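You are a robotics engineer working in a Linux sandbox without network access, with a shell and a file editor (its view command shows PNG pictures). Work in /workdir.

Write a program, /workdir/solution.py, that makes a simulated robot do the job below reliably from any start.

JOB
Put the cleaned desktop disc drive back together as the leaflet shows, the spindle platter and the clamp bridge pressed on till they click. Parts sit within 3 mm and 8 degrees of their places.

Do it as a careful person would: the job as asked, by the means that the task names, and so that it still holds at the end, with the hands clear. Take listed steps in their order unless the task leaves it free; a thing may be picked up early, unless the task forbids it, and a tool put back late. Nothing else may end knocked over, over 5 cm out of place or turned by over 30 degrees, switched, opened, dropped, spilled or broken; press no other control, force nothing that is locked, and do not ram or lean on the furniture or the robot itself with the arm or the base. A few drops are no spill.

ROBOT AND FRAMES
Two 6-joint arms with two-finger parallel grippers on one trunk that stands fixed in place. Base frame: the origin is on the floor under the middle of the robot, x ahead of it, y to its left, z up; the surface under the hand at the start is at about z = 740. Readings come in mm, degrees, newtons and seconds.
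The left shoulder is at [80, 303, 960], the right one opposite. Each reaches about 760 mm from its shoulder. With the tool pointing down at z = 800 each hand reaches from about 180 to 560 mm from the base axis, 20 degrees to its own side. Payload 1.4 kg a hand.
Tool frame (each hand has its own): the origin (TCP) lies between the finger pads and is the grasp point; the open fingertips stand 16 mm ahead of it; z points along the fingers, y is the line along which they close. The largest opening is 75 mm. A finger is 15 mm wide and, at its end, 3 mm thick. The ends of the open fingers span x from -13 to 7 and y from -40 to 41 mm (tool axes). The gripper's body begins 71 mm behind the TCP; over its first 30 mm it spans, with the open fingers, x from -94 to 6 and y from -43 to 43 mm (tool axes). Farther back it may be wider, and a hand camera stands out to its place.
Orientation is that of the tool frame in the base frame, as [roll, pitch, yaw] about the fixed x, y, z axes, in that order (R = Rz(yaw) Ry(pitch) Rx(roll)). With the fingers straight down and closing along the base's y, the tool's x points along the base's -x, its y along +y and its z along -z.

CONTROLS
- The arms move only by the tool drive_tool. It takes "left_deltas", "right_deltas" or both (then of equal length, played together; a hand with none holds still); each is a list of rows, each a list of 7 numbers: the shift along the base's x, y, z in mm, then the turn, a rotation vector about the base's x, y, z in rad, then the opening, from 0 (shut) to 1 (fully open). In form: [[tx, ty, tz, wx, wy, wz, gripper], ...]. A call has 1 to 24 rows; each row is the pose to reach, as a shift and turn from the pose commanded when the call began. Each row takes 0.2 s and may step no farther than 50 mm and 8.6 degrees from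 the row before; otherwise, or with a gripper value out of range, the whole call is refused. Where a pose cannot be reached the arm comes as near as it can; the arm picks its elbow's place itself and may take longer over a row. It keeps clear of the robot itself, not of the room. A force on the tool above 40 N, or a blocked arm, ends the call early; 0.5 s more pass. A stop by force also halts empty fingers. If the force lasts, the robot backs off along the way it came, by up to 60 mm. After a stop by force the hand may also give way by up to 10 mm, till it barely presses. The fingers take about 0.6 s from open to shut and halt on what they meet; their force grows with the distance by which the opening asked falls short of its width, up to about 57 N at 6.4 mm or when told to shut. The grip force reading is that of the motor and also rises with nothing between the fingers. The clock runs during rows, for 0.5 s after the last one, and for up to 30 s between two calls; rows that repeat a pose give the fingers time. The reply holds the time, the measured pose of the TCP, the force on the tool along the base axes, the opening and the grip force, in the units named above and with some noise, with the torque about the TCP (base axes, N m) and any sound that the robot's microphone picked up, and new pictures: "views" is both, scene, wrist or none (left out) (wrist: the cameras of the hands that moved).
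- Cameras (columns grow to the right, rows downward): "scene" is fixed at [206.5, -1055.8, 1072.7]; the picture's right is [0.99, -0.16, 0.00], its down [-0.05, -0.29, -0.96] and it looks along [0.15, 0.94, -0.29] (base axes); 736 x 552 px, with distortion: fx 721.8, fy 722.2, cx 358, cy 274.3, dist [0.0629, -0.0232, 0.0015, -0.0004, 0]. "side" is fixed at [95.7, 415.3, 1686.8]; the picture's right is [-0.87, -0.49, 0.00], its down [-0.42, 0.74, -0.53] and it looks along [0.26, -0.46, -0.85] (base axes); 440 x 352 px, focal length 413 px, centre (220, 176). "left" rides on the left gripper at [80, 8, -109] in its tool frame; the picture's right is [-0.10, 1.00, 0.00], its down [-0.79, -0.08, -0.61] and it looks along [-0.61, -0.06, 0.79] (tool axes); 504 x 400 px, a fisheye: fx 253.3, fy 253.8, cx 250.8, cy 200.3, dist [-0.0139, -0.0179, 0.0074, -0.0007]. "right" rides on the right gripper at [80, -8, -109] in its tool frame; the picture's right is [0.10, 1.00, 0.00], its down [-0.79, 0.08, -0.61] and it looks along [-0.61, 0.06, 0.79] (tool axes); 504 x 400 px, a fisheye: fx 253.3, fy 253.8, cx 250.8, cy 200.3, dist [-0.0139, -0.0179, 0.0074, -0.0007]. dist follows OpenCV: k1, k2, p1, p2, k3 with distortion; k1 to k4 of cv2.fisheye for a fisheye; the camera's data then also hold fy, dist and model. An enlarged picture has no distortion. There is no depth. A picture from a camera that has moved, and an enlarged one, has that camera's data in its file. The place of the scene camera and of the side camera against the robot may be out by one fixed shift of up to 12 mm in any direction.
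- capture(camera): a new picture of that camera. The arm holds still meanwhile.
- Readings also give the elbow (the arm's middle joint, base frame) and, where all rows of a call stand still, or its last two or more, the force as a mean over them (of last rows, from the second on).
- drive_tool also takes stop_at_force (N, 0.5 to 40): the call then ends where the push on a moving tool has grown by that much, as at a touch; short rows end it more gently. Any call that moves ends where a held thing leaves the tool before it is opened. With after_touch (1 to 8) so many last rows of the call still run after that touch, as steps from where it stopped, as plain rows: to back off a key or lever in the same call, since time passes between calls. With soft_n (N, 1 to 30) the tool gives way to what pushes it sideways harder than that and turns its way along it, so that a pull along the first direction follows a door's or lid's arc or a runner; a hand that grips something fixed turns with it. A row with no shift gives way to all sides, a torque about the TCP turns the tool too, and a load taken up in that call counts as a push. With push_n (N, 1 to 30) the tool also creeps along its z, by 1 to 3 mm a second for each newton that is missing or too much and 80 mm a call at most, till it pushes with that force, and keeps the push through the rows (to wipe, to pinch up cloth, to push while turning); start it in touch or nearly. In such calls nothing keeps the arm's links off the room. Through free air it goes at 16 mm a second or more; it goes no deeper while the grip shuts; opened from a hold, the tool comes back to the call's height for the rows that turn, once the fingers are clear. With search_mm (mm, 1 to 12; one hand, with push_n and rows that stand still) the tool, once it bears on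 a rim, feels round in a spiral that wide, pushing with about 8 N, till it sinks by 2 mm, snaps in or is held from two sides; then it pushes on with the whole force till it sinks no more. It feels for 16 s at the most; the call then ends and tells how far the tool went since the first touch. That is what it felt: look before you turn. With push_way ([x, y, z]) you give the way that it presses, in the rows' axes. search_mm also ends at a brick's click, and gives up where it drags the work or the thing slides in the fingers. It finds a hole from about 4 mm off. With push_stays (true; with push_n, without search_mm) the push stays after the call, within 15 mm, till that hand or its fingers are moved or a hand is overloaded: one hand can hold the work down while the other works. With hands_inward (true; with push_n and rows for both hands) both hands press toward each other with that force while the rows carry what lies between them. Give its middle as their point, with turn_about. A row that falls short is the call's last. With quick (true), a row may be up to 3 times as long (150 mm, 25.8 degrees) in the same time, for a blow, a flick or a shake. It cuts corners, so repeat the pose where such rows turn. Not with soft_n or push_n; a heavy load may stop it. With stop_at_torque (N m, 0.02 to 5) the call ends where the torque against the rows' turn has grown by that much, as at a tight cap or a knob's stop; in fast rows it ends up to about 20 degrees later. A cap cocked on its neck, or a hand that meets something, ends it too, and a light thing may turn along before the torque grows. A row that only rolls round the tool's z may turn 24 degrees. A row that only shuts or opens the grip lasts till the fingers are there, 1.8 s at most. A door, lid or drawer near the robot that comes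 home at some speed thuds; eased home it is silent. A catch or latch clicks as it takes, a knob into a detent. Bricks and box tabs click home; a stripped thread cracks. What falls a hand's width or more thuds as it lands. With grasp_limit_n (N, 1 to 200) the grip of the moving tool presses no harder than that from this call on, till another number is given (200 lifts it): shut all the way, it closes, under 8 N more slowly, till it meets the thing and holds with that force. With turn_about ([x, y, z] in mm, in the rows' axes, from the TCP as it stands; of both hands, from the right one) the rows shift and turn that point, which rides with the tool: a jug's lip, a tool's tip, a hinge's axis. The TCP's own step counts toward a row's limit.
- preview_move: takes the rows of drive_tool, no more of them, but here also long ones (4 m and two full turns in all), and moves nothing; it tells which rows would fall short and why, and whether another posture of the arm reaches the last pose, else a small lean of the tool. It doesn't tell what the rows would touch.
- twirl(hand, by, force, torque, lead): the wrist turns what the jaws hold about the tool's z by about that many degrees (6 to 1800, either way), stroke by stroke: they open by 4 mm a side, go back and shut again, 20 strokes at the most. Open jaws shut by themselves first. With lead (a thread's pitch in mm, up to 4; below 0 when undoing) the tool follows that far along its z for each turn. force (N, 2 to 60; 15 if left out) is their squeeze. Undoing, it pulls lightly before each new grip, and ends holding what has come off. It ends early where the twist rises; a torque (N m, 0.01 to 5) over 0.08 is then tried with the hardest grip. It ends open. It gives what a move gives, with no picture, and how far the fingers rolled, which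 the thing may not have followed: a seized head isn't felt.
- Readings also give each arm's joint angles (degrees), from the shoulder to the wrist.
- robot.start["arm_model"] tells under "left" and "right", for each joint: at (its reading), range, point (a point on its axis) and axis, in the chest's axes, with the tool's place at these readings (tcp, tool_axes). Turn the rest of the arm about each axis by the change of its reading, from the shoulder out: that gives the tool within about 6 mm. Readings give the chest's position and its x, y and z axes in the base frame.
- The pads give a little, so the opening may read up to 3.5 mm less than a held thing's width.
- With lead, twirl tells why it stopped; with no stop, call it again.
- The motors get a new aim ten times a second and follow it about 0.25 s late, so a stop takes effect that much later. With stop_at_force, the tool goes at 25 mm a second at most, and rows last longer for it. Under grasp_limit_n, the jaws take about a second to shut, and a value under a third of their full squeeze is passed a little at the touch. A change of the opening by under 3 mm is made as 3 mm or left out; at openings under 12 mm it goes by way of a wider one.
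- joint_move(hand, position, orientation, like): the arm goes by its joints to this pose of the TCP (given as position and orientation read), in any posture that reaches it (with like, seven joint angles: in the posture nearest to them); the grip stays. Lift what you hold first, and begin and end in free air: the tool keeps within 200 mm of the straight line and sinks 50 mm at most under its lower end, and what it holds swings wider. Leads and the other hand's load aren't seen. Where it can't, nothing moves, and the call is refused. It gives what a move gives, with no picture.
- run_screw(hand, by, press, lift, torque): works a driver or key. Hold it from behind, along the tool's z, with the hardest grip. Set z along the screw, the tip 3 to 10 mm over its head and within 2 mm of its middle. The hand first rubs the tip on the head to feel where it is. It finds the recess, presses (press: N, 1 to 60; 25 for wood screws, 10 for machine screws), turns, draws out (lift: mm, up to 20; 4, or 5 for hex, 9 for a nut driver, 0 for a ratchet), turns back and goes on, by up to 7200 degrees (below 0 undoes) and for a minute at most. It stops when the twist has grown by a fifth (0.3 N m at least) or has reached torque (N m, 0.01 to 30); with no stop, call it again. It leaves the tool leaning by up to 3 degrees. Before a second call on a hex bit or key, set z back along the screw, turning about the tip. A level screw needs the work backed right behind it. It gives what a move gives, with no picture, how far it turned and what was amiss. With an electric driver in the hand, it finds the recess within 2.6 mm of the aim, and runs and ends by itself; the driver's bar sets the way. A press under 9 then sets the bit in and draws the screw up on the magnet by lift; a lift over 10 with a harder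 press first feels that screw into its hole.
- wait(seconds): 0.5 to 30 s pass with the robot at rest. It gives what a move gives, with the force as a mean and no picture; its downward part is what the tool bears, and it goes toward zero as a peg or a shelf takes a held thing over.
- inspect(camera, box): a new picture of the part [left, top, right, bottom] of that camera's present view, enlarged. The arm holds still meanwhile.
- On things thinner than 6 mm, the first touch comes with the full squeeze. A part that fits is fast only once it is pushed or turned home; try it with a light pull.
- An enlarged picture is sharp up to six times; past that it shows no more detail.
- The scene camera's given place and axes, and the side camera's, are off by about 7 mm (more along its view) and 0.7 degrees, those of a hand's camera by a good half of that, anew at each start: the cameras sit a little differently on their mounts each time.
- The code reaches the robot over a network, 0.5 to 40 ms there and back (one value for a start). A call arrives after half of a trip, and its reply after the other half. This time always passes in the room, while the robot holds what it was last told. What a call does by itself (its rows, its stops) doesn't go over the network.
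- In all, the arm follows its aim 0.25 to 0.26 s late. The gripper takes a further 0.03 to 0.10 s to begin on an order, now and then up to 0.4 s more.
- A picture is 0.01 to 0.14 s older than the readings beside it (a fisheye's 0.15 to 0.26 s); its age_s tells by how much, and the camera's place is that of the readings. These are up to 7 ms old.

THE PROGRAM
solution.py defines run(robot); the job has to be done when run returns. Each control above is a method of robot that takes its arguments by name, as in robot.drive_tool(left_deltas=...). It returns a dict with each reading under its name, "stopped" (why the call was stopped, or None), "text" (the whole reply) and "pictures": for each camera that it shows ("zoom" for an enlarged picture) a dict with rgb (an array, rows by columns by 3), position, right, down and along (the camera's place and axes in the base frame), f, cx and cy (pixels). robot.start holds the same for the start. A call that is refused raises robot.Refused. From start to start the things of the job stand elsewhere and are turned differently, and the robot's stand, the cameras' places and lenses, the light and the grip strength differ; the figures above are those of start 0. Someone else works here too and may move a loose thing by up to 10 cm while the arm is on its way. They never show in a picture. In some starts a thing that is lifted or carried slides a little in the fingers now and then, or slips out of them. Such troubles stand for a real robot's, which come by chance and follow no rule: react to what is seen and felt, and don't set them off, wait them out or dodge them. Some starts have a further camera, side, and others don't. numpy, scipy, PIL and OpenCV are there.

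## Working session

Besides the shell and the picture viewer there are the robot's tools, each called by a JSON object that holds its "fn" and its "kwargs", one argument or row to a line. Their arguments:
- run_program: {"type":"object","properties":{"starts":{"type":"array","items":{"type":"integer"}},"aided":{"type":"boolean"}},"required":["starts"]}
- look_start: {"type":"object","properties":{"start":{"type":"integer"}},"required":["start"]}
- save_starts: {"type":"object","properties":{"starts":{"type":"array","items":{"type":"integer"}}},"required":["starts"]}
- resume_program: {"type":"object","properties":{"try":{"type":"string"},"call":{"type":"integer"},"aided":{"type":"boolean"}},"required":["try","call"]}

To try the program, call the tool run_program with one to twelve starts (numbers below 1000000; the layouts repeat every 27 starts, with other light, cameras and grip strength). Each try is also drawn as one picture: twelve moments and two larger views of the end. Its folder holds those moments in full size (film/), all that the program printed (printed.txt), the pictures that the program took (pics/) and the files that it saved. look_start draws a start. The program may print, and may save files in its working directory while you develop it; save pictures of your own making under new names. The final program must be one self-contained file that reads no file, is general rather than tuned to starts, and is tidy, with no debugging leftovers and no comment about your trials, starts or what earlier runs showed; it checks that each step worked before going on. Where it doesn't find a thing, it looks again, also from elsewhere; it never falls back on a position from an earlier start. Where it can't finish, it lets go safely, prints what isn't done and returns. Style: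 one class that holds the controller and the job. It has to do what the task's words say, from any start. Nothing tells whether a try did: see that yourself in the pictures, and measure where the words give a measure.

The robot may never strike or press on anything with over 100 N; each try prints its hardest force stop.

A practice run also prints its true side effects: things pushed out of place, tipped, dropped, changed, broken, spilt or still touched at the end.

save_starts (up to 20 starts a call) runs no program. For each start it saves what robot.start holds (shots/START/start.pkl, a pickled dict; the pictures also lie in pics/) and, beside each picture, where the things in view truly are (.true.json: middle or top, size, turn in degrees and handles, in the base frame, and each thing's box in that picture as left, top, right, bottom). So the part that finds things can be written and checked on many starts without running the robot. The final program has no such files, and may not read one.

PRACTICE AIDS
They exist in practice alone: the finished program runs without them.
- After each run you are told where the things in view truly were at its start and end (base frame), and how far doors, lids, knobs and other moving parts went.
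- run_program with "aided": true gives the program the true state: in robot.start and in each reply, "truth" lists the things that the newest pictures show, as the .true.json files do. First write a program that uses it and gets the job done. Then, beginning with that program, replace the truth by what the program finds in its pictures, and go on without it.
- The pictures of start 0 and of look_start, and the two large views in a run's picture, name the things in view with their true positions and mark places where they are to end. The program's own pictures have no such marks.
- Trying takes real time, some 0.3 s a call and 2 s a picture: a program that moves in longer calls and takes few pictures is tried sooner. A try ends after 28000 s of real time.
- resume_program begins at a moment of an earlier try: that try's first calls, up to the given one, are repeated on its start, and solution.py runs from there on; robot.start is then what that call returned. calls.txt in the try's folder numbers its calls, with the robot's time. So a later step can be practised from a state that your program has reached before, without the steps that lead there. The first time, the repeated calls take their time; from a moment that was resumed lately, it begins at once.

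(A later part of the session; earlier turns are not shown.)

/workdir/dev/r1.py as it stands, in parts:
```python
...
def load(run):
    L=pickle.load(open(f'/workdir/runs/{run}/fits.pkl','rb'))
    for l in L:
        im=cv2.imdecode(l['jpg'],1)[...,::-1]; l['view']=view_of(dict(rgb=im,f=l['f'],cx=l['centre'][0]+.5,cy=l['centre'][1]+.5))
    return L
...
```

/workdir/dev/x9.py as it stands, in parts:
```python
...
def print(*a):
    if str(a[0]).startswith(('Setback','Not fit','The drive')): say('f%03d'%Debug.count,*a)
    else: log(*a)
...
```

```bash
cd /workdir && cat src/g_move.py src/h_find.py src/i_plan.py
```

```text
    # ------------------------------------------------------------ moving

    def send(self, arm, readings, passing=()):
        """Drive through tool poses as the arm reads them; tells whether the call ran to its end."""
        origin = forward(arm.links, arm.aim)
        rows = [[*(step[:3, 3] - origin[:3, 3]).tolist(), *rotation_vector(step[:3, :3] @ origin[:3, :3].T).tolist(),
                 arm.opening / 75] for step in readings]
        self.reply = self.robot.drive_tool(**{arm.hand + '_deltas': rows})
        whole = not self.reply['stopped'] and 'out of reach' not in self.reply['text']
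        for motors in [*passing, backward(arm.links, read_tool(self.reply, arm.hand))[0]]:
            follow(arm, motors)
        arm.aim = backward(arm.links, readings[-1])[0] if whole else arm.motors
        arm.width = self.reply[arm.hand + '_grip_width']
        self.clicked |= 'snap' in self.reply['text']
        if arm.load and 'left the tool' in self.reply['text']:
            thing = arm.load
            self.let_go(arm, None, SLID)
            self.lose(thing, 'has slipped out of the fingers')
        return whole

    def go(self, arm, tools, pace=35, hold=2, touching=False):
        """Drive the tool through true poses; in free air, learn how far the arm sags from its aim."""
        path = joints_for(arm, np.array(paced([self.where(arm), *tools], pace, 7)))[0]
        motors, aims = aims_along(arm, np.clip(path, *arm.links.limits.T))
        trust = 1 - 0.65 * np.exp(-joint_travel(arm.joints, path[-1]) / 12)
        readings = paced(forward(arm.links, np.vstack([arm.aim, aims])), 48, 8.4)
        readings += readings[-1:] * hold
        for first in range(0, len(readings), 24):
            if not self.send(arm, readings[first:first + 24], () if touching else motors[:-1]):
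                if touching:
                    return
                raise Setback(f"the {arm.hand} arm was stopped ({self.reply['stopped'] or 'out of reach'})")
        if not touching:
            arm.aim = arm.aim + trust * (arm.motors - motors[-1])

    def bear(self, arm, rest, force):
        """Press the held thing straight down with a force, by aiming the soft joints past their angles at rest."""
        heights = (forward(arm.links, rest + 1e-4 * np.eye(7, 6)) @ arm.load.pose)[:, 2, 3]
        aim = rest - force * (heights[:6] - heights[6]) / 1e-4 / STIFFNESS
        readings = paced(forward(arm.links, np.array([arm.aim, aim])), 30, 5)
        return self.send(arm, readings + readings[-1:] * 2)

    def set_fingers(self, arm, opening, hold):
        arm.opening = float(np.clip(opening, 0, 75))
        self.send(arm, [forward(arm.links, arm.aim)] * hold)

    def settle(self, arm, target, tolerance):
        """Correct the tool's place until it is within a tolerance sideways."""
        for attempt in range(7):
            miss = target[:3, 3] - self.where(arm)[:3, 3]
            if np.hypot(*miss[:2]) < tolerance * (1 + 0.15 * attempt) and abs(miss[2]) < 1.5:
                break
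            self.go(arm, [target], pace=8, hold=1)

    def rise(self, arm, height, pace=10):
        self.go(arm, [shifted(self.where(arm), UP * height)], pace=pace)

    def gaps(self, points, margin, but=()):
        """How far points are above the table and all that stands on it."""
        gaps = points[..., 2] - TABLE_Z - cell_values(self.tall, (points[..., :2] - BENCH_LOW) / MAP_CELL)
        low, high = points.reshape(-1, 3).min(0), points.reshape(-1, 3).max(0)
        for thing in self.present(*but):
            place, reach = self.where(thing), thing.kind.body.radius + margin + 5
            if np.all((place[:2, 3] > low[:2] - reach) & (place[:2, 3] < high[:2] + reach)):
                gaps = np.minimum(gaps, gaps_over(thing.kind.reliefs, place, points, margin))
        return gaps

    def travel(self, arm, target, margin=18):
        """Rise, cross over everything in between and come down at the target."""
        goal = np.clip(joints_for(arm, target)[0], *arm.links.limits.T)
        tools = tool_at(arm, np.linspace(arm.joints, goal, int(joint_travel(goal, arm.joints) / 1.5) + 2))
        points = gripper_points(round(max(arm.width, arm.opening)))
        if arm.load:
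            points = np.vstack([points, apply(arm.load.pose, outline(arm.load.kind.body, 1e3 * UP, 8)[0])])
        swept = points @ tools[:, :3, :3].transpose(0, 2, 1) + tools[:, None, :3, 3]
        levels = tools[:, 2, 3] + margin - self.gaps(swept, WIDE, [arm.load]).min(1)
        levels[[0, -1]] = np.maximum(levels[[0, -1]], tools[[0, -1], 2, 3])
        tools[:, 2, 3] = np.minimum(np.maximum.accumulate(levels), np.maximum.accumulate(levels[::-1])[::-1])
        self.go(arm, [*thinned(tools), target])

    def park(self, arm):
        """Move an arm up to its own side, out of the other's way."""
        place = pose((290, arm.side * 400, 960), yaw=arm.side * 15) @ DOWNWARD
        if np.linalg.norm(step_between(self.where(arm), place)[:3]) > 40:
            self.travel(arm, place, margin=40)

    def call_on(self, arm):
        self.park(self.arms[arm.side > 0])

    # ------------------------------------------------------------ finding the parts

    def lookouts(self, aside=0):
        """The arms and tool poses from which the bench is searched, with the middle of each view."""
        return [Record(arm=arm, middle=np.array([ahead, arm.side * y + aside]),
                       tool=pose((x, arm.side * y + aside, z), rotation([0, -np.radians(tilt), 0])) @ DOWNWARD)
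                for arm in self.arms
                for (x, z, tilt, ahead), y in ((NEAR_VIEW, 130), (FAR_VIEW, 130), (FAR_VIEW, 400), (NEAR_VIEW, 400))]

    def hidden(self, arm):
        """Where the gripper and its load fill an arm's wide picture."""
        rays, tool = fisheye_rays(arm.lens, 4), inverse(self.camera(arm)) @ self.where(arm)
        scene = [(gripper_model(arm.width), tool)] + ([(arm.load.kind.body, tool @ arm.load.pose)] if arm.load else [])
        covered = (cast(scene, rays.reshape(-1, 3))[2] >= 0).reshape(rays.shape[:2])
        return np.kron(ndimage.binary_dilation(covered, iterations=3), np.ones((4, 4), bool))

    def assembly(self, thing):
        """A thing and all that rides on it, as models in its own frame."""
        return [(thing.kind.body, np.eye(4))] + [(body, rider.pose @ place) for rider in self.things
                                                 if rider.holder is thing for body, place in self.assembly(rider)]

    def scan(self, arm):
        """Take a wide picture, and a close look at whatever in it may be a part."""
        layers = classify(self.robot.capture(camera=arm.hand)['pictures'][arm.hand]['rgb'])
        layers[self.hidden(arm)] = False
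        self.shots.append(Record(arm=arm, joints=arm.joints, layers=layers[..., [TABLE, REDDISH]]))
        for kind in sorted(self.kinds.values(), key=lambda kind: -kind.body.radius):
            loose = [thing for thing in self.things if thing.kind is kind and thing.holder is None]
            if loose:
                camera = self.camera(arm)
                spots = spot(layers, arm.lens, camera, kind, self.assembly(loose[0]))
                guesses = [inverse(camera) @ each.place for each in sorted(spots, key=lambda each: -each.score)]
                for guess in [g for g in guesses if not self.screened(arm, apply(g, kind.body.centre), loose)][:len(loose) + 1]:
                    self.examine(arm, loose, guess)

    def screened(self, arm, point, but):
        """Whether a known thing lies between an arm's camera and a point in its frame."""
        back = inverse(self.camera(arm))
        scene = [(thing.kind.body, back @ self.where(thing)) for thing in self.present(*but)]
        return cast(scene, unit(point)[None])[0][0] < np.linalg.norm(point) + 8

    def examine(self, arm, candidates, guess):
        """Look closely at a place in an arm's camera where one of these like things seems to be."""
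        def distance(thing):
            expected, slope = self.sighting(arm, thing)
            miss = step_between(expected, guess)[:3]
            return miss @ np.linalg.solve((slope @ self.doubt @ slope.T + vague)[:3, :3], miss)

        kind, sight = candidates[0].kind, np.r_[inverse(guess)[:3, 3], 0, 0, 0]
        vague = spread(2 + kind.body.radius / 20, (3, 3, 5)) + 0.035 ** 2 * np.outer(sight, sight)
        thing = min((thing for thing in candidates if not thing.lost and distance(thing) < 16), key=distance,
                    default=next((thing for thing in candidates if thing.lost), None))
        if thing is None:
            return
        view = self.zoom_on(arm, apply(self.camera(arm) @ guess, kind.body.points), 12)
        if thing.lost:
            guesses = [guess @ pose(yaw=yaw) for yaw in (range(0, 360 // len(kind.turns), 90) if kind.turns else [0])]
        else:
            expected, slope = self.sighting(arm, thing)
            guesses = [pose(guess[:3, 3], expected[:3, :3])]
            vague[3:, 3:] = (1.5 * slope @ self.doubt @ slope.T + spread(0, 0.5))[3:, 3:]
        back = inverse(self.camera(arm))
        around = [(other.kind.body, back @ self.where(other)) for other in self.present(thing)]
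        around.append((gripper_model(arm.width), back @ self.where(arm)))
        fits = [fit(view, kind.body, guess, vague, around + [(body, guess @ place) for body, place in self.assembly(thing)[1:]])
                for guess in guesses]
        found = max((each for each in fits if each), key=lambda each: each.match, default=None)
        self.note(arm, view, thing, found)
        if found and found.match > max(kind.match, 0.65):
            self.enter(arm, thing, found)

    def enter(self, arm, thing, found):
        """Take a fit from afar into the estimate; if it contradicts a poorer one, it replaces that."""
        sight, poor = np.r_[inverse(found.place)[:3, 3], 0, 0, 0], 1 + 3 * (found.match < 0.9) * (thing.kind.slant > 1)
        found.bias = found.bias + poor ** 2 * (spread(0.5, 0.7) + 0.007 ** 2 * np.outer(sight, sight))
        if thing.lost or self.surprise(arm, thing, found) > 7:
            if not thing.lost and found.match < thing.match:
                return
            self.reset(thing, None, levelled(self.camera(arm) @ found.place, TABLE_Z + thing.kind.rest),
                       ANYWHERE + thing.kind.lie)
            thing.lost, thing.match = False, found.match
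        self.absorb(arm, thing, found)

    def note(self, arm, view, thing, found):
        pass

    def footprint(self, thing, margin):
        """The cells of the bench's map that a thing covers."""
        return gaps_over(thing.kind.reliefs, self.where(thing), bench_points(MAP_CELL, TABLE_Z - 100), margin) < 0

    def map_bench(self):
        """Work out where the table is bare, or would be without the parts, and where something tall may stand."""
        points = bench_points(MAP_CELL, TABLE_Z)
        seen = np.max([from_above(shot.layers, shot.arm.lens, self.camera(shot.arm, shot.joints), points)
                       for shot in self.shots], axis=0)
        pink = ndimage.binary_opening(seen[..., 1] > 0.5, round_mask(5))
        self.bare |= seen[..., 0] > 0.9
        low = self.bare | ndimage.binary_dilation(pink, iterations=3)
        for thing in self.present():
            if thing.holder is None:
                covered = self.footprint(thing, WIDE)
                low |= covered
                if thing.pose[2, 3] < TABLE_Z + 2 and tilt_of(thing.pose) < 2:
                    self.bare |= covered & ~pink
        unknown = ndimage.binary_opening(~low & (points[..., 0] > 520), round_mask(5))
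        self.tall = ndimage.maximum_filter(np.minimum(1.8 * MAP_CELL * np.cumsum(unknown, axis=0), 280), 3)

    def survey(self):
        """Look over the whole bench with both hands, and once more from other places if a part is missing."""
        for aside in (0, -70):
            for lookout in self.lookouts(aside):
                if not aside or any(thing.lost for thing in self.things):
                    self.scan_from(lookout)
                    self.look_at_fingers(lookout.arm)
        self.map_bench()
        cover = max(self.present(), key=lambda thing: thing.kind.slant, default=self.chassis)
        for thing in self.things:
            if thing.lost:
                thing.pose = cover.pose

    def scan_from(self, lookout):
        self.call_on(lookout.arm)
        self.travel(lookout.arm, lookout.tool, margin=60)
        self.scan(lookout.arm)

    def search(self, thing, views):
        """Look for a lost thing from up to so many lookouts around its last place; tells whether it was found."""
        last = self.where(thing)[:2, 3]
        lookouts = [lookout for aside in (0, -70, 60) for lookout in self.lookouts(aside) if not lookout.arm.load]
        for lookout in sorted(lookouts, key=lambda lookout: np.linalg.norm((lookout.middle - last) * [1, 0.5]))[:views]:
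            if thing.lost:
                self.scan_from(lookout)
        self.map_bench()
        return not thing.lost

    # ------------------------------------------------------------ planning

    def posture_costs(self, kind, places, lifts=(0, HOVER)):
        """The cost of each arm's grasps of a kind at each of these places, clearance aside."""
        tools = np.asarray(places)[..., None, :, :] @ np.array([grasp.tool for grasp in kind.grasps])
        costs = [np.max([posture_cost(arm, pose(UP * lift) @ tools) for lift in lifts], 0) for arm in self.arms]
        return np.stack(costs, -2) + [grasp.cost / 2 for grasp in kind.grasps]

    def room_costs(self, thing, place, but=()):
        """What its surroundings at a place add to each grasp of a thing; infinite where there is no room."""
        points = apply(place, np.array([grasp.points for grasp in thing.kind.grasps]))
        tight, roomy = (self.gaps(points, margin, [thing, *but]).min(1) for margin in (TIGHT, ROOMY))
        unseen = (points[..., 2] < TABLE_Z + 15) & ~cell_values(self.bare, (points[..., :2] - BENCH_LOW) / MAP_CELL)
        return np.where(tight < -0.5, np.inf, 0.8 * (roomy < -0.5) + 1.5 * unseen.any(1))

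    def grasp_costs(self, thing, place=None, but=()):
        """The cost of each arm's grasps of a thing at a place, or of going on with the grasp that holds it now."""
        if place is None and hasattr(thing.holder, 'hand'):
            return np.array([[0 if arm.load is thing and arm.hold is grasp else np.inf for grasp in thing.kind.grasps]
                             for arm in self.arms])
        place = self.where(thing) if place is None else place
        return self.posture_costs(thing.kind, place) + self.room_costs(thing, place, but)

    def rehearse(self):
        """Build the drive in thought, to learn where each seat lies and which grasps have room there."""
        self.chassis.pose, self.chassis.lost = pose((*BENCH_HIGH / 2, TABLE_Z + 20)), False
        for step, thing in zip(self.steps, self.things[1:]):
            thing.holder, thing.pose, thing.lost = step.base, step.seat, False
            step.places = [inverse(self.chassis.pose) @ self.where(thing) @ pose(yaw=turn) for turn in thing.kind.turns or [0]]
            step.room = self.room_costs(thing, self.where(thing))
            step.strain = np.array([(grasp.tilt / 25) ** 2 * (1 + thing.kind.clicks) for grasp in thing.kind.grasps])
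        for thing in self.things:
            thing.holder, thing.lost = None, True

    def free_places(self, thing, but=(), reserved=False):
        """Poses at which a thing could stand on the bare table within easy reach."""
        taken = ndimage.binary_dilation(~self.bare, iterations=2) | reserved
        for other in self.present(thing, *but):
            taken |= self.footprint(other, WIDE)
        body, spots = thing.kind.body, np.mgrid[290:579:18, -528:529:22].reshape(2, -1).T
        floor = np.stack(np.meshgrid(*(np.linspace(body.low[i], body.high[i], 2 + int(body.radius / 4)) for i in (0, 1))), -1)
        places = []
        for yaw in range(0, 360, 20) if thing.kind.turns else [0]:
            cells = (spots[:, None] + floor.reshape(-1, 2) @ pose(yaw=yaw)[:2, :2].T - BENCH_LOW) / MAP_CELL
            places += [pose((*spot, TABLE_Z), yaw=yaw) for spot in spots[~cell_values(taken, cells).any(1)]]
        return self.random.permutation(np.reshape(places, (-1, 4, 4)))[:500]

    def transfer(self, thing, taking, giving, goal):
        """The cheapest choice of an arm and a hold, given the grasps' costs where a thing is and at its goal."""
        kind = thing.kind
        costs = holds(kind, taking) + holds(kind, giving)
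        arm, hold = np.unravel_index(costs.argmin(), costs.shape)
        take, give = (kind.grasps[kind.families[hold][each[arm, kind.families[hold]].argmin()]] for each in (taking, giving))
        return Record(thing=thing, arm=self.arms[arm], take=take, give=give, goal=goal, cost=costs.min(), step=None)

    def stopover(self, thing, taking, onward, goal, limit=np.inf, reserved=False):
        """The best transfer to a free place from which the thing can go on to a goal at the costs onward."""
        kind, best = thing.kind, Record(cost=limit)
        if taking.min() + onward.min() + EXTRA_MOVE < limit:
            places, ends = self.free_places(thing, reserved=reserved), np.array([self.where(thing), goal])[:, :2, 3]
            legs = np.linalg.norm(places[:, None, :2, 3] - ends, axis=2).sum(1) - np.linalg.norm(ends[1] - ends[0])
            detours, rough = EXTRA_MOVE + legs / 600, holds(kind, self.posture_costs(kind, places, [0]))
            bounds = detours + sum((rough + holds(kind, costs)).min((1, 2)) for costs in (taking, onward))
            for index in np.argsort(bounds)[:25]:
                if bounds[index] < best.cost:
                    there = self.grasp_costs(thing, places[index])
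                    move = self.transfer(thing, taking, there, places[index])
                    move.cost += self.transfer(thing, there, onward, goal).cost + detours[index]
                    best = min(best, move, key=lambda move: move.cost)
        return best if best.cost < limit else None

    def set_aside(self, thing, reserved):
        """A transfer that takes a thing off the reserved cells of the bench."""
        taking = self.grasp_costs(thing)
        return self.stopover(thing, taking, np.zeros(taking.shape), self.where(thing), reserved=reserved)

    def make_room(self, thing):
        """A transfer of a neighbour that keeps the gripper from a thing."""
        place = self.where(thing)
        reserved = np.linalg.norm(bench_points(MAP_CELL, place[2, 3]) - place[:3, 3], axis=-1) < thing.kind.body.radius + 40
        others = [other for other in self.present(thing) if other.holder is None]
        for other in sorted(others, key=lambda other: self.grasp_costs(thing, but=[other]).min() + other.kind.body.radius / 40):
            if np.isfinite(self.grasp_costs(thing, but=[other])).any():
                move = self.set_aside(other, reserved | self.footprint(other, WIDE))
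                if move:
                    return move
        return None

    def route(self, thing, goals, giving):
        """The first transfer on a thing's cheapest way to one of the goals, or None."""
        taking = self.grasp_costs(thing)
        direct = min((self.transfer(thing, taking, *pair) for pair in zip(giving, goals)), key=lambda move: move.cost)
        detour = self.stopover(thing, taking, np.min(giving, 0), goals[0], direct.cost)
        return detour or (direct if np.isfinite(direct.cost) else None)

    def outlook(self, sites):
        """What the steps that are left would cost with the chassis at each of these sites."""
        total = np.zeros(len(sites))
        steps = [step for step in self.steps if not step.part]
        for step, thing in zip(steps, [thing for thing in self.things[1:] if not thing.step]):
            taking = holds(step.kind, self.grasp_costs(thing, but=[self.chassis]))
            taking = np.minimum(taking - taking.min(), EXTRA_MOVE + 1) if np.isfinite(taking).any() and not thing.lost else 0
            alive = np.isfinite(total)
            giving = self.posture_costs(step.kind, sites[alive, None] @ step.places, [0]) + step.room + step.strain
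            total[alive] += (holds(step.kind, giving) + taking).min((1, 2, 3))
        return total

    def site_move(self):
        """The next transfer towards a better site for the chassis; None if it is best left where it is."""
        chassis, taking = self.chassis, self.grasp_costs(self.chassis)
        staying = self.outlook(self.where(chassis)[None])[0] - EXTRA_MOVE - len(self.assembly(chassis))
        if staying < FAIR_OUTLOOK:
            return None
        small = [thing for thing in self.present(chassis) if thing.holder is None and thing.kind.body.radius < 75]
        sites = self.free_places(chassis, small)
        rims = [apply(self.where(thing), thing.kind.body.points) * [1, 1, 0] for thing in small]
        in_way = [[thing for thing, rim in zip(small, rims) if gaps_over(chassis.kind.reliefs, site, rim, WIDE).min() < 0]
                  for site in sites]
        rough = self.posture_costs(chassis.kind, sites, [0])
        costs = self.outlook(sites) + (EXTRA_MOVE + 1) * np.array([len(things) for things in in_way])
        costs += np.linalg.norm((sites - chassis.pose)[:, :2, 3], axis=1) / 120
        bounds = costs + np.minimum((taking + rough).min((1, 2)), taking.min() + rough.min((1, 2)) + 2 * EXTRA_MOVE)
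        for _ in range(20):
            if bounds.min(initial=np.inf) >= staying:
                break
            index = bounds.argmin()
            bounds[index], site = np.inf, sites[index]
            move = self.route(chassis, [site], [self.grasp_costs(chassis, site, in_way[index])])
            if move and in_way[index]:
                blocker = max(in_way[index], key=lambda thing: thing.kind.body.radius)
                reserved = gaps_over(chassis.kind.reliefs, site, bench_points(MAP_CELL, 0), WIDE) < 0
                move = self.set_aside(blocker, ndimage.binary_dilation(reserved, iterations=4))
                bounds[[blocker in things for things in in_way]] = np.inf
            if move:
                return move
        return self.make_room(chassis) if np.isinf(taking).all() and np.isinf(staying) else None

    def step_move(self, step):
        """The next transfer towards filling a step's seat, or None."""
        goals = [self.where(step.base) @ step.seat @ pose(yaw=turn) for turn in step.kind.turns or [0]]
        spares = [thing for thing in self.present() if thing.kind is step.kind and not thing.step]
        for thing in sorted(spares, key=lambda thing: self.grasp_costs(thing).min()):
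            move = self.route(thing, goals, [self.grasp_costs(thing, goal) + step.strain for goal in goals])
            if move and any(move.goal is goal for goal in goals):
                move.step = step
            move = move or self.make_room(thing)
            if move:
                return move
        return None
```

```bash
cd /workdir && cat src/j_handle.py src/k_job.py dev/debug.py dev/x9.py
```

```text
    # ------------------------------------------------------------ taking and putting down

    def lose(self, thing, why):
        thing.lost = True
        raise Setback(f'the {thing.kind.name} {why}')

    def sight(self, arm, thing, upset=ON_TABLE):
        """Look at a thing under the hand, from higher up if need be."""
        if not self.look(arm, thing, upset):
            self.rise(arm, 45)
            if not self.look(arm, thing, upset):
                self.lose(thing, 'is not where it should be')

    def pick(self, arm, thing, grasp):
        """Take a thing up."""
        def target(height):
            return shifted(self.where(thing) @ grasp.tool, UP * height)

        clear, arm.opening = thing.kind.body.high[2] - grasp.level + 4, grasp.opening
        self.travel(arm, target(clear + 20))
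        self.sight(arm, thing)
        self.go(arm, [target(clear + 1)], pace=10)
        if not self.look(arm, thing):
            self.rise(arm, 20)
            self.sight(arm, thing)
        self.settle(arm, target(clear), 1.5)
        self.go(arm, [target(0.5)], pace=5, hold=1)
        self.settle(arm, target(0), 2)
        self.forget_play(arm)
        holder, taken_at = thing.holder, self.where(arm)
        self.attach(thing, arm)
        self.loosen(thing, grasp.upset)
        self.set_fingers(arm, max(0, grasp.width - thing.kind.pinch), hold=4)
        arm.load, thing.body = thing, squashed(thing, arm.width)
        if abs(arm.width - grasp.width) < 4.5:
            self.rise(arm, 20, pace=6)
            if self.look(arm, thing, SLID):
                return
            self.go(arm, [taken_at], pace=5, touching=True)
        self.let_go(arm, holder, SLID)
        self.rise(arm, clear + 20)
        self.sight(arm, thing, SLID)
        raise Setback(f'the {thing.kind.name} was not gripped well')

    def check_grip(self, arm):
        """Take note if the held thing has slid in the fingers; tells whether it showed."""
        thing = arm.load
        found = self.fit_item(arm, self.zoom_on(arm, apply(self.where(thing), thing.body.points), 12), thing, SLID)
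        if found and self.surprise(arm, thing, found) > 3.5:
            self.loosen(thing, SLID)
            self.absorb(arm, thing, found)
        return bool(found)

    def tool_for(self, thing, goal, grasp, height):
        """Where the tool must be for the thing that it holds to be at a height over its goal."""
        if thing.kind.turns is None:
            twist = grasp.tool[:3, :3] @ thing.pose[:3, :3]
            goal = goal @ pose(yaw=np.degrees(np.arctan2(twist[1, 0] - twist[0, 1], twist[0, 0] + twist[1, 1])))
        return shifted(goal @ inverse(thing.pose), UP * height)

    def let_go(self, arm, holder, upset):
        """Open the fingers a little and leave the held thing to a new holder."""
        thing, arm.load = arm.load, None
        self.attach(thing, holder)
        self.loosen(thing, upset)
        thing.body = thing.kind.body
        self.set_fingers(arm, arm.width + 9, hold=3)

    def set_down(self, arm, thing, goal, grasp):
        """Stand the held thing on the table."""
        self.travel(arm, self.tool_for(thing, goal, grasp, 18))
        self.check_grip(arm)
        self.go(arm, [self.tool_for(thing, goal, grasp, 5)], pace=5, hold=1)
        self.go(arm, [self.tool_for(thing, goal, grasp, -2)], pace=2.5, hold=1, touching=True)
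        self.bear(arm, arm.motors, 1 + 3 * (thing is self.chassis))
        self.let_go(arm, None, 0 * ON_TABLE)
        thing.pose = levelled(thing.pose, TABLE_Z)
        self.doubt[thing.block[2:5], :] = self.doubt[:, thing.block[2:5]] = 0
        self.loosen(thing, ON_TABLE)
        self.rise(arm, thing.body.high[2] - grasp.level + 24)
        self.sight(arm, thing)

    # ------------------------------------------------------------ fitting a part

    def look_at_seat(self, arm, step):
        """Measure the drive around a step's seat; tells whether any of it showed."""
        around = apply(self.where(step.base) @ step.seat, [(x, y, 5) for x in (-50, 50) for y in (-50, 50)])
        view = self.zoom_on(arm, around)
        marks = [done.part for done in self.steps if done.part and done.kind.turns]
        return any([self.measure(arm, view, self.chassis, ON_TABLE)]
                   + [self.measure(arm, view, mark, spread(0.5, 0.5)) for mark in marks[-2:]])

    def click_home(self, arm):
        """Press the held thing down harder and harder until it clicks."""
        rest = arm.motors
        for force in range(8, 36, 3):
            if self.clicked or not self.bear(arm, rest, force):
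                break
        return self.clicked

    def insert(self, arm, thing, step, turn, grasp):
        """Bring the held thing over its seat and let it down, feeling around if it does not go in."""
        def goal():
            return self.where(step.base) @ step.seat @ turn

        def target(height, aside=np.zeros(3)):
            return shifted(self.tool_for(thing, goal(), grasp, height), aside)

        def height():
            self.check_grip(arm)
            self.look_at_seat(arm, step)
            print('  offset', step_between(goal(), self.where(thing)) * [1, 1, 1, 57, 57, 57], self.reply[arm.hand + '_wrist_force'])
            return self.where(thing)[2, 3] - goal()[2, 3]

        entry, self.clicked = step.kind.entry, False
        self.travel(arm, target(entry + 16))
        self.check_grip(arm)
        if not self.look_at_seat(arm, step) and thing.body.radius < 100:
            self.lose(self.chassis, 'is not where it should be')
        for aside in FEELERS @ pose(yaw=-np.degrees(arm.joints[0]))[:3, :3].T:
            self.go(arm, [target(entry + 4, aside)], pace=6)
            height()
            self.settle(arm, target(entry + 2.5, aside), 0.7)
            self.go(arm, [target(max(entry - 6.5, -2), aside)], pace=2, touching=True)
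            if height() < entry - 2.5:
                self.go(arm, [target(-2, aside / 2)], pace=3, touching=True)
                self.bear(arm, arm.motors, 3.5)
                home = self.click_home(arm) if step.kind.clicks else True
                self.bear(arm, arm.motors, 1)
                if home and (step.kind.clicks or height() < 2.5):
                    return
            self.go(arm, [shifted(self.where(arm), UP * (target(entry + 4)[2, 3] - self.where(arm)[2, 3]))], pace=4)
        raise Setback(f'the {thing.kind.name} does not go in')

    def fit_part(self, arm, thing, step, goal, grasp):
        """Fit the held thing, let go of it and check that it sits in its place."""
        turn = pose(yaw=yaw_of(inverse(self.where(step.base) @ step.seat) @ goal))
        self.insert(arm, thing, step, turn, grasp)
        self.let_go(arm, step.base, spread((1, 1, 2), 2))
        self.rise(arm, thing.body.high[2] - grasp.level + 22)
        self.look_at_seat(arm, step)
        self.sight(arm, thing, spread((2, 2, 4), 4))
        miss = step_between(step.seat @ turn, thing.pose)
        print('  seated', thing.kind.name, miss * [1, 1, 1, 57, 57, 57])
        if np.linalg.norm(miss[:3]) > 2.8 or np.degrees(np.linalg.norm(miss[3:6 if thing.kind.turns else 5])) > 6:
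            raise Setback(f'the {thing.kind.name} does not sit in its place')
        step.part, thing.step = thing, step

    # ------------------------------------------------------------ the job

    def carry_out(self, move):
        arm, thing = move.arm, move.thing
        self.call_on(arm)
        if arm.load is not thing:
            if move.step and thing.body.radius > 100:
                self.travel(arm, shifted(move.goal @ move.give.tool, UP * 45))
                self.look_at_seat(arm, move.step)
            self.pick(arm, thing, move.take)
            arm.hold = move.take
        if move.step:
            self.fit_part(arm, thing, move.step, move.goal, move.give)
        else:
            self.set_down(arm, thing, move.goal, move.give)

    def uncover(self, thing):
        """A transfer of a wide part that may be lying on a thing which is nowhere to be seen."""
        covers = [other for other in self.present() if other.holder is None and other.kind.rest
                  and np.linalg.norm((other.pose - self.where(thing))[:2, 3]) < other.body.radius + 20]
        return self.set_aside(covers[0], self.footprint(covers[0], WIDE)) if covers else None

    def next_move(self, step):
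        """The next transfer towards a step, after finding what it needs."""
        spares = [thing for thing in self.things if thing.kind is step.kind and not thing.step]
        if self.chassis.lost and not self.search(self.chassis, 12):
            return None
        for arm in self.arms:
            if arm.load:
                return self.set_aside(arm.load, False)
        if all(thing.lost for thing in spares) and not self.search(spares[0], 3):
            move = self.uncover(spares[0])
            if move or not self.search(spares[0], 12):
                return move
        move = None if self.sited else self.site_move()
        self.sited = move is None
        return move or self.step_move(step)

    def recover(self, lost_before):
        """After a setback, lift the hands clear and look for whatever has just gone missing."""
        for arm in self.arms:
            if self.where(arm)[2, 3] < TABLE_Z + 70:
                self.go(arm, [shifted(self.where(arm), UP * 35)], pace=8, touching=True)
        for thing in self.things:
            if thing.lost and thing not in lost_before:
                self.sited &= thing is not self.chassis
                self.attach(thing, None)
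                self.search(thing, 5)

    def complete(self, step):
        """Work at a step until it is done or nothing more can be tried; tells whether it is done."""
        setbacks, lost_before, move = 0, None, None
        for _ in range(30):
            try:
                if lost_before is not None:
                    self.recover(lost_before)
                lost_before = [thing for thing in self.things if thing.lost]
                move = self.next_move(step)
                if move is None:
                    self.sited = False
                    raise Setback(f'there is no way to go on with the {step.kind.name}')
                self.carry_out(move)
                lost_before = None
            except (Setback, self.robot.Refused) as setback:
                print(f'Setback: {setback}.')
                setbacks += 1 if move else 3
            if step.part or setbacks > 7:
                break
        return bool(step.part)

    def withdraw(self):
        """Put down whatever is still held, and take the hands away."""
        for arm in self.arms:
            with contextlib.suppress(Setback, self.robot.Refused):
                move = arm.load and self.set_aside(arm.load, False)
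                if move:
                    self.carry_out(move)
            with contextlib.suppress(Setback, self.robot.Refused):
                self.park(arm)

    def build(self):
        self.survey()
        for step in self.steps:
            if not self.complete(step):
                break
        self.withdraw()
        left = [step.kind.name for step in self.steps if not step.part]
        print('Not fitted: ' + ', '.join(left) + '.' if left else 'The drive is assembled.')


def run(robot):
    DriveAssembly(robot).build()
import time, pickle
np.set_printoptions(precision=1,suppress=True,linewidth=190)
NAMES={'drive chassis':'chassis','controller board':'board','rubber damper':'damper','motor deck':'deck','laser pickup':'pickup','large gear':'white gear','small gear':'red gear','medium gear':'yellow gear','disc loader':'loader','clamp disc':'clamp','spindle platter':'platter','clamp bridge':'bridge'}
def truth_pose(t):
    zc=t['centre'][2]-t['size'][2]/2 if t['tilt'] else t['foot_top_z'][0]
    return pose([t['centre'][0],t['centre'][1],zc],yaw=t['yaw'])
def fmt(e): return '%s %s'%(e[:3],np.degrees(e[3:]))
_LOG=[]
def log(*a):
    if not _LOG: _LOG.append(open('log.txt','w'))
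    _print(*a,file=_LOG[0],flush=True)
_print=print
def say(*a): log(*a); _print(*a)

_fit=fit; _last=[None]
def fit(*a,**k):
    _last[0]=_fit(*a,**k); return _last[0]
class Debug(DriveAssembly):
    count=0; verbose=True; log=[]; t0=time.time(); save=True; calls=0
    def fit_item(self,arm,view,item,*a,**k):
        expected,slope=self.sighting(arm,item)
        r=super().fit_item(arm,view,item,*a,**k); f=_last[0]; name='fingers' if item is arm else item.kind.name
        self.show(arm,view,name,f,'none' if not f else 'm=%.2f n=%d s=%.1f %s%s'%(f.match,f.support,self.surprise(arm,item,f),fmt(step_between(expected,f.place)),'' if r else ' REJECT'))
        if f and Debug.keep: Debug.log.append(dict(n=Debug.count,hand=arm.hand,name=name,joints=arm.joints,place=f.place,information=f.information,match=f.match,expected=expected,f=view.f,centre=view.centre,held=getattr(item,'holder',None) is arm,scene=[(t.kind.name,inverse(self.camera(arm))@self.where(t)) for t in self.things if t is not item and not t.lost],tool=inverse(self.camera(arm))@self.where(arm),width=arm.width,jpg=cv2.imencode('.jpg',view.image[...,::-1].astype(np.uint8),[1,95])[1]))
        return r
    keep=False
    def show(self,arm,view,name,f,text):
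        Debug.count+=1
        if Debug.save:
            im=(255*(view.image[...,::-1]/255)**.75).astype(np.uint8).copy()
            if f:
                for p,m,w in zip(project(view,apply(f.place,f.edges.points)),f.miss,f.weight):
                    cv2.circle(im,tuple(np.rint(p*16).astype(int)),14,(0,255,0) if abs(m)<1 and w>0.05*f.weight.max() else (0,0,255),-1,cv2.LINE_AA,4)
            cv2.imwrite('f%03d_%s.jpg'%(Debug.count,name.replace(' ','')),im,[1,85])
        if self.verbose: log('   f%03d %s %s'%(Debug.count,arm.hand[0],name),text)
    def note(self,arm,view,thing,f):
        self.show(arm,view,thing.kind.name,f,'spot none' if not f else 'spot %s m=%.2f n=%d at %s'%('NEW' if thing.lost else 's=%.1f'%self.surprise(arm,thing,f),f.match,f.support,(self.camera(arm)@f.place)[:3,3]))
    entries=[]
    def enter(self,arm,thing,f):
        Debug.entries.append((arm.hand,arm.joints,self.things.index(thing),dict(place=f.place,information=f.information,pull=f.pull,bias=f.bias,match=f.match))); super().enter(arm,thing,f)
    def absorb(self,arm,item,f):
        if item is arm: Debug.entries.append((arm.hand,arm.joints,-1,dict(place=f.place,information=f.information,pull=f.pull,bias=f.bias,match=f.match)))
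        super().absorb(arm,item,f)
    def versus_truth(self):
        out=[]
        for t in self.robot.start.get('truth',[]):
            if t['name'] in NAMES:
                c=[x for x in self.named(NAMES[t['name']]) if not x.lost]; T=truth_pose(t)
                x=min(c,key=lambda x:np.linalg.norm(self.where(x)[:2,3]-T[:2,3]),default=None)
                if x is None: out.append(NAMES[t['name']]+' LOST'); continue
                d=self.where(x)[:3,3]-T[:3,3]; dy=(yaw_of(self.where(x))-t['yaw']+90*len(x.kind.turns or 'ab'))%180-90*len(x.kind.turns or 'ab') if 0 else ((yaw_of(self.where(x))-t['yaw']+180/len(x.kind.turns))%(360/len(x.kind.turns))-180/len(x.kind.turns) if x.kind.turns else 0)
                log('  truth',x.kind.name,d,'%.1f'%dy,'tilt %.1f/%s'%(tilt_of(self.where(x)),t['tilt']))
                if np.abs(d).max()>20 or abs(d[2])>4 or abs(dy)>4: out.append('%s %s %.0f'%(x.kind.name,d,dy))
        return out[:3]
    def send(self,arm,readings,*a,**k):
        r=super().send(arm,readings,*a,**k)
        extra=[l for l in self.reply['text'].split('\n') if not l.startswith(('left_','right_','chest','t:','left joints allow','right joints allow','stops so far','stopped in'))]
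        if extra or not r: log('   !',self.reply['stopped'],extra)
        return r
    def from_truth(self,truth=None):
        for t in truth or self.robot.start['truth']:
            if t['name'] in NAMES:
                x=next(x for x in self.named(NAMES[t['name']]) if x.lost); x.lost=False
                self.reset(x,None,truth_pose(t),spread((.5,.5,.3),(.3,.3,.5)) if not t['tilt'] else spread(3,6))
    def draw_map(self,name='map.png'):
        I=np.zeros((*self.bare.shape,3),np.uint8); I[self.bare]=(150,120,85); I[...,2]=np.maximum(I[...,2],np.minimum(255,(self.tall>0)*(100+self.tall/2)))
        for t in self.present(): I[self.footprint(t,TIGHT)]=t.kind.body.colours[0 if t.kind.name not in ('chassis',) and 'gear' not in t.kind.name else 1][::-1]
        cv2.imwrite(name,I[::-1,::-1])
    def state(self):
        return pickle.dumps({k:v for k,v in self.__dict__.items() if k not in('robot','reply')})
    def named(self,name): return [t for t in self.things if t.kind.name==name]
    def dump(self):
        if Debug.keep: pickle.dump(Debug.log,open('fits.pkl','wb'))
def show(m): return '%s %s%d w%d'%(m.thing.kind.name,m.arm.hand[0].upper(),m.take.tilt,m.take.width)+(' SEAT' if m.step else ' >(%d,%d,%d)'%(*m.goal[:2,3],yaw_of(m.goal)))+' [%.1f]'%m.cost
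def print(*a):
    if str(a[0]).startswith(('Setback','Not fit','The drive')): say('f%03d'%Debug.count,*a)
    else: log(*a)
class Job(Debug):
    moves=0; feels=0
    def carry_out(self,m):
        Job.moves+=1; log('==',show(m),'t=%.0f real %.0f call %d'%(self.reply['t'],time.time()-Debug.t0,Job.calls)); super().carry_out(m)
    def survey(self):
        super().survey(); self.draw_map(); log('lost',[t.kind.name for t in self.things if t.lost],'off',self.versus_truth())
    def pick(self,arm,th,g):
        super().pick(arm,th,g); log('  picked w %.1f F %.1f'%(arm.width,self.reply[arm.hand+'_grasp_force']),fmt(step_between(inverse(g.tool),th.pose)))
    def bear(self,arm,rest,force):
        r=super().bear(arm,rest,force); log('  bear',force,self.reply[arm.hand+'_wrist_force'],self.where(arm)[:3,3]-tool_at(arm,rest)[:3,3]); return r
    def settle(self,arm,target,tol):
        if tol==0.7: Job.feels+=1
        super().settle(arm,target,tol)
class Counting:
    def __init__(s,r): s.r=r
    def __getattr__(s,n):
        a=getattr(s.r,n)
        if n in('drive_tool','inspect','capture','wait'):
            def f(**k): Job.calls+=1; return a(**k)
            return f
        return a
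def run(robot):
    j=Job(Counting(robot))
    try: j.build()
    finally: j.dump(); say('moves',Job.moves,'plunges',Job.feels,'real %.0f'%(time.time()-Debug.t0))
```

```bash
cd /workdir && cat dev/build.py dev/x3.py | head -80; grep -n "damper" runs/024_start21/log.txt | head -40 | cut -c1-200
```

```text
import sys,glob
src=''.join(open(f).read() for f in sorted(glob.glob('/workdir/src/[a-z]_*.py')))
for extra in sys.argv[1:]: src+='\n\n'+open('/workdir/dev/'+extra+'.py').read()
open('/workdir/solution.py','w').write(src); compile(src,'solution.py','exec'); print(len(src.splitlines()),'lines')
def run(robot):
    Debug.keep=True; PR=[]
    j=Debug(robot); j.from_truth(); ch=j.named('chassis')[0]
    first=[(t.pose[:2,3].copy(),t.kind.body.radius) for t in j.things if t.kind.name in('board','loader','bridge','deck')]
    for arm in j.arms:
        j.look_at_fingers(arm)
        for n in ('board','bridge','loader','deck','chassis'):
            t=j.named(n)[0]; u=fisheye_pixels(arm.lens,apply(inverse(j.camera(arm)),t.pose[None,:3,3]))[0]
            if 30<u[0]<470 and 30<u[1]<290: j.look(arm,t)
    def refind(th):
        r=robot.capture(camera='scene')
        for t in r['truth']:
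            if NAMES.get(t['name'])==th.kind.name and all(np.linalg.norm(j.where(o)[:2,3]-t['centre'][:2])>8 for o in j.named(th.kind.name) if o is not th):
                j.reset(th,None,truth_pose(t),spread((3,3,.5),(1,1,3))); log('refound',t)
    try:
      for kind in list(j.kinds.values())[1:]:
        for k,seat in enumerate(kind.seats):
          for attempt in range(3):
           try:
            base=j.named(kind.base)[0]; ch.seat=0
            if kind.name=='damper': kind.pinch=(0.6,1.0,1.4,1.8)[k]+0.3*attempt; kind.match=0.4
            cands=[t for t in j.named(kind.name) if t.seat is None]
            th=min(cands,key=lambda t:np.linalg.norm(t.pose[:2,3]-[380,-250]))
            def direct(src):
                opts=[(j.best_transfer(th,src,j.where(base)@seat@pose(yaw=y)),y) for y in (kind.turns or (0,))]
                return min(((p,y) for p,y in opts if p),key=lambda e:e[0].cost,default=(None,0))
            p,y=direct(th.pose)
            if p is None or p.cost>4:
                spots=[(x,yy) for x in range(310,480,25) for yy in range(-400,400,25) if all(np.linalg.norm(np.array([x,yy])-c)>r+kind.body.radius+5 for c,r in first+[(j.where(t)[:2,3],t.kind.body.radius) for t in j.things if t is not th])]
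                spots=sorted(spots,key=lambda s:np.hypot(s[0]-350,s[1]))[:8]; best=None
                for s_ in spots:
                    for yaw in range(0,360,30) if kind.turns else (0,):
                        mid=pose((*s_,TABLE_Z),yaw=yaw); a=j.best_transfer(th,th.pose,mid)
                        b=a and direct(mid)[0]
                        if b and (best is None or a.cost+b.cost<best[0]): best=(a.cost+b.cost,a)
                if best is None and p is None: say('NO WAY',kind.name); break
                if best:
                    a=best[1]; log('relay',kind.name,a.arm.hand,a.take.tilt,a.goal[:3,3],'%.1f'%best[0]); j.call_on(a.arm)
                    j.pick(a.arm,th,a.take); log('  pick',a.arm.width)
                    j.set_down(a.arm,th,a.goal,a.give); p,y=direct(th.pose)
            log('==',kind.name,k,p.arm.hand,'tilt',p.take.tilt,'w',p.take.width,'cost %.1f'%p.cost,'t=%.0f'%j.reply['t'],'real %.0f'%(time.time()-Debug.t0)); j.call_on(p.arm); arm=p.arm
            j.pick(arm,th,p.take); log('  pick',kind.pinch,arm.width,j.reply[arm.hand+'_grasp_force'],fmt(step_between(inverse(p.take.tool),th.pose)))
            S=seat@pose(yaw=y); target,offset=j.insert(arm,th,base,S,p.give)
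            if kind.clicks:
                T0=target(0)
                for d in range(10,111,10):
                    j.go(arm,[shifted(T0,-UP*d)],pace=200,hold=3,touching=True); F=j.reply[arm.hand+'_wrist_force']; log('  press',d,offset(),F)
                    PR.append(dict(hand=arm.hand,aim=arm.aim,q=arm.motors,F=F,M=j.reply[arm.hand+'_ft_torque'],links=arm.links,d=d,name=kind.name))
                    if 'snap' in j.reply['text'] or j.reply['stopped'] or F[2]>34: break
                say('  pressed',d,F,'snap' in j.reply['text'])
                j.go(arm,[target(-1)],pace=50,touching=True); log('  eased',offset())
            j.attach(th,base); j.loosen(th,spread((1,1,3),2)); j.loosen(ch,spread((1,1,0),(0,0,.5))); j.let_go(arm); j.rise(arm,HOVER)
            j.look(arm,base); j.look(arm,th,spread((2,2,4),4)); th.seat=k
            say('  seated',kind.name,fmt(step_between(S,th.pose)),'t=%.0f'%j.reply['t'])
            break
           except Setback as e:
            say('SETBACK',e)
            for a in j.arms:
                if a.load: j.attach(a.load,None); j.let_go(a); j.rise(a,40)
            refind(th)
      for a in j.arms: j.park(a)
    finally: j.dump(); pickle.dump(PR,open('press.pkl','wb'))
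13:   f013 l damper spot NEW m=0.93 n=31 at [ 458.7 -372.4  735.6]
14:   f014 l damper spot NEW m=0.95 n=31 at [ 614.4 -273.6  736. ]
15:   f015 l damper spot NEW m=0.93 n=31 at [ 306.4 -375.3  736. ]
25:   f025 l damper spot NEW m=0.95 n=39 at [579.  -79.9 739.2]
26:   f026 l damper spot s=0.6 m=0.92 n=31 at [ 626.8 -265.7  737.4]
30:   f030 l damper spot s=1.1 m=0.84 n=27 at [581.6 -86.3 732. ]
36:   f036 l damper spot s=1.6 m=0.93 n=32 at [578.9 -83.4 736.3]
49:   f049 r damper spot s=0.9 m=0.97 n=35 at [ 316.6 -372.   741. ]
50:   f050 r damper spot s=0.7 m=0.97 n=45 at [ 466.6 -365.8  741.8]
51:   f051 r damper spot s=0.8 m=0.97 n=68 at [575.5 -81.6 740.6]
60:   f060 r damper spot s=0.5 m=0.96 n=66 at [573.6 -82.1 740.5]
61:   f061 r damper spot s=0.3 m=0.93 n=30 at [ 464.7 -367.8  739. ]
62:   f062 r damper spot s=0.7 m=0.97 n=53 at [ 617.7 -264.9  740.1]
69:   f069 r damper spot s=0.5 m=0.96 n=60 at [ 617.6 -265.9  741. ]
70:   f070 r damper spot s=0.9 m=0.92 n=62 at [ 464.1 -367.6  741.4]
71:   f071 r damper spot s=0.5 m=0.95 n=31 at [574.1 -82.4 739.6]
80:   f080 r damper spot s=1.2 m=0.93 n=70 at [ 313.7 -372.9  739.7]
81:   f081 r damper spot s=0.7 m=0.96 n=80 at [ 464.  -368.3  742. ]
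82:   f082 r damper spot s=0.8 m=0.96 n=39 at [573.4 -83.8 740.8]
86:  truth damper [ 1.1 -4.  -0. ] 0.0 tilt 0.0/0
87:  truth damper [ 0.8 -3.9  0. ] 0.0 tilt 0.0/0
88:  truth damper [ 1.2 -3.8 -0.1] 0.0 tilt 0.0/0
89:  truth damper [ 0.8 -3.8  0. ] 0.0 tilt 0.0/0
129:== damper R-10 w13 SEAT [0.8] t=132 real 220 call 150
130:   f102 r damper m=0.93 n=177 s=1.1 [-1.8 -0.4 -0.1] [-0.2  0.5  0. ]
131:   f103 r damper m=0.92 n=197 s=0.5 [-0.2  0.1  0.1] [-0.1  0.3 -0. ]
132:   f104 r damper m=0.86 n=163 s=0.7 [-0.6  0.2  0.1] [-0.   0.1 -0. ]
134:   f105 r damper m=0.84 n=161 s=0.2 [-0.1 -0.   0.2] [-0.1  0.  -0.1]
137:   f108 r damper m=0.88 n=163 s=0.2 [-0.1 -0.   0.2] [0.  0.1 0.2]
141:   f111 r damper m=0.71 n=192 s=1.9 [-1.2 -0.2  2.4] [-0.5  0.8  0.2]
147:   f114 r damper m=0.68 n=195 s=4.0 [-2.  -0.1  3.7] [ 1.3  2.3 -1.7]
151:   f117 r damper m=0.70 n=193 s=5.4 [ 0.3 -0.6  0.7] [-3.4 -4.  -4. ]
155:   f120 r damper m=0.68 n=191 s=2.1 [-0.4  0.1  0.2] [ 0.5  2.2 -0. ]
161:   f123 r damper m=0.73 n=182 s=4.4 [-1.   0.1  0.9] [ 1.9  3.9 -0.6]
165:   f126 r damper m=0.70 n=195 s=4.2 [ 0.6 -0.2  0. ] [-1.7 -3.8  0.9]
169:   f129 r damper m=0.70 n=212 s=3.0 [ 0.2  0.4 -0.6] [ 2.5  0.5 -2.8]
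175:   f132 r damper m=0.73 n=182 s=4.5 [-0.9  0.1  0.7] [1.6 4.2 1.4]
179:   f135 r damper m=0.67 n=197 s=3.6 [ 0.8  0.  -0.5] [-0.3 -3.5 -0.9]
183:   f138 r damper m=0.69 n=208 s=1.7 [ 0.2  0.2 -0. ] [ 1.2 -1.3  0.3]
189:   f141 r damper m=0.70 n=178 s=1.7 [ 0.1  0.1 -0.9] [0.3 1.6 0.8]
```

```bash
cd /workdir && python3 - <<'E'
import json
d=json.load(open('shots/21/pics/000_scene.true.json')) if __import__('os').path.exists('shots/21/pics/000_scene.true.json') else None
print(json.dumps(d)[:1800])
E
ls runs/024_start21 | grep -v "^f" | head; sed -n 1,12p runs/024_start21/calls.txt | cut -c1-300
```

```text
{"time_s": 0.0, "things": [{"name": "drive chassis", "centre": [454.0, -10.0, 762.0], "size": [146.0, 170.0, 44.0], "yaw": 94.0, "tilt": 0, "foot_top_z": [740.0, 784.0], "box": [325, 168, 446, 266]}, {"name": "controller board", "centre": [550.0, -380.0, 753.0], "size": [54.0, 60.0, 8.0], "yaw": -126.0, "tilt": 0, "foot_top_z": [749.0, 757.0], "box": [480, 386, 532, 436]}, {"name": "rubber damper", "centre": [464.0, -364.0, 744.0], "size": [13.0, 12.0, 9.0], "yaw": 13.0, "tilt": 0, "foot_top_z": [740.0, 749.0], "box": [440, 407, 450, 418]}, {"name": "rubber damper", "centre": [313.0, -369.0, 744.0], "size": [13.0, 12.0, 9.0], "yaw": 78.0, "tilt": 0, "foot_top_z": [740.0, 749.0], "box": [338, 431, 347, 441]}, {"name": "rubber damper", "centre": [573.0, -79.0, 744.0], "size": [13.0, 12.0, 9.0], "yaw": -46.0, "tilt": 0, "foot_top_z": [740.0, 749.0], "box": [457, 236, 465, 245]}, {"name": "rubber damper", "centre": [618.0, -262.0, 744.0], "size": [13.0, 12.0, 9.0], "yaw": -11.0, "tilt": 0, "foot_top_z": [740.0, 749.0], "box": [517, 326, 527, 336]}, {"name": "motor deck", "centre": [416.0, -259.0, 754.0], "size": [96.0, 102.0, 16.0], "yaw": -36.0, "tilt": 5, "foot_top_z":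 [740.0, 768.0], "box": [353, 312, 438, 394]}, {"name": "laser pickup", "centre": [467.0, -439.0, 745.0], "size": [44.0, 22.0, 10.0], "yaw": -93.0, "tilt": 0, "foot_top_z": [740.0, 749.0], "box": [450, 446, 473, 481]}, {"name": "large gear", "centre": [549.0, -157.0, 747.0], "size": [36.0, 36.0, 15.0], "yaw": 77.0, "tilt": 0, "foot_top_z": [740.0, 755.0], "box": [448, 271, 472, 293]}, {"name": "small gear", "centre": [560.0, -480.0, 747.0], "size": [20.0, 20.0, 15.0], "yaw": 136.0, "tilt": 0, "foot_top_z": [740.0, 755.0], "box": [526, 472, 545, 490]}, {"name": "medium gear", "centre": [314.0, -46.0, 747.0], 
calls.txt
log.txt
map.png
pics
printed.txt
solution.py
1 3.6 s drive_tool
2 6.7 s drive_tool
3 6.7 s capture
4 7.0 s inspect
5 8.2 s inspect
6 8.6 s inspect
7 8.9 s inspect
8 9.2 s inspect
9 10.1 s inspect
10 11.3 s inspect
11 11.4 s inspect
12 11.6 s inspect
```

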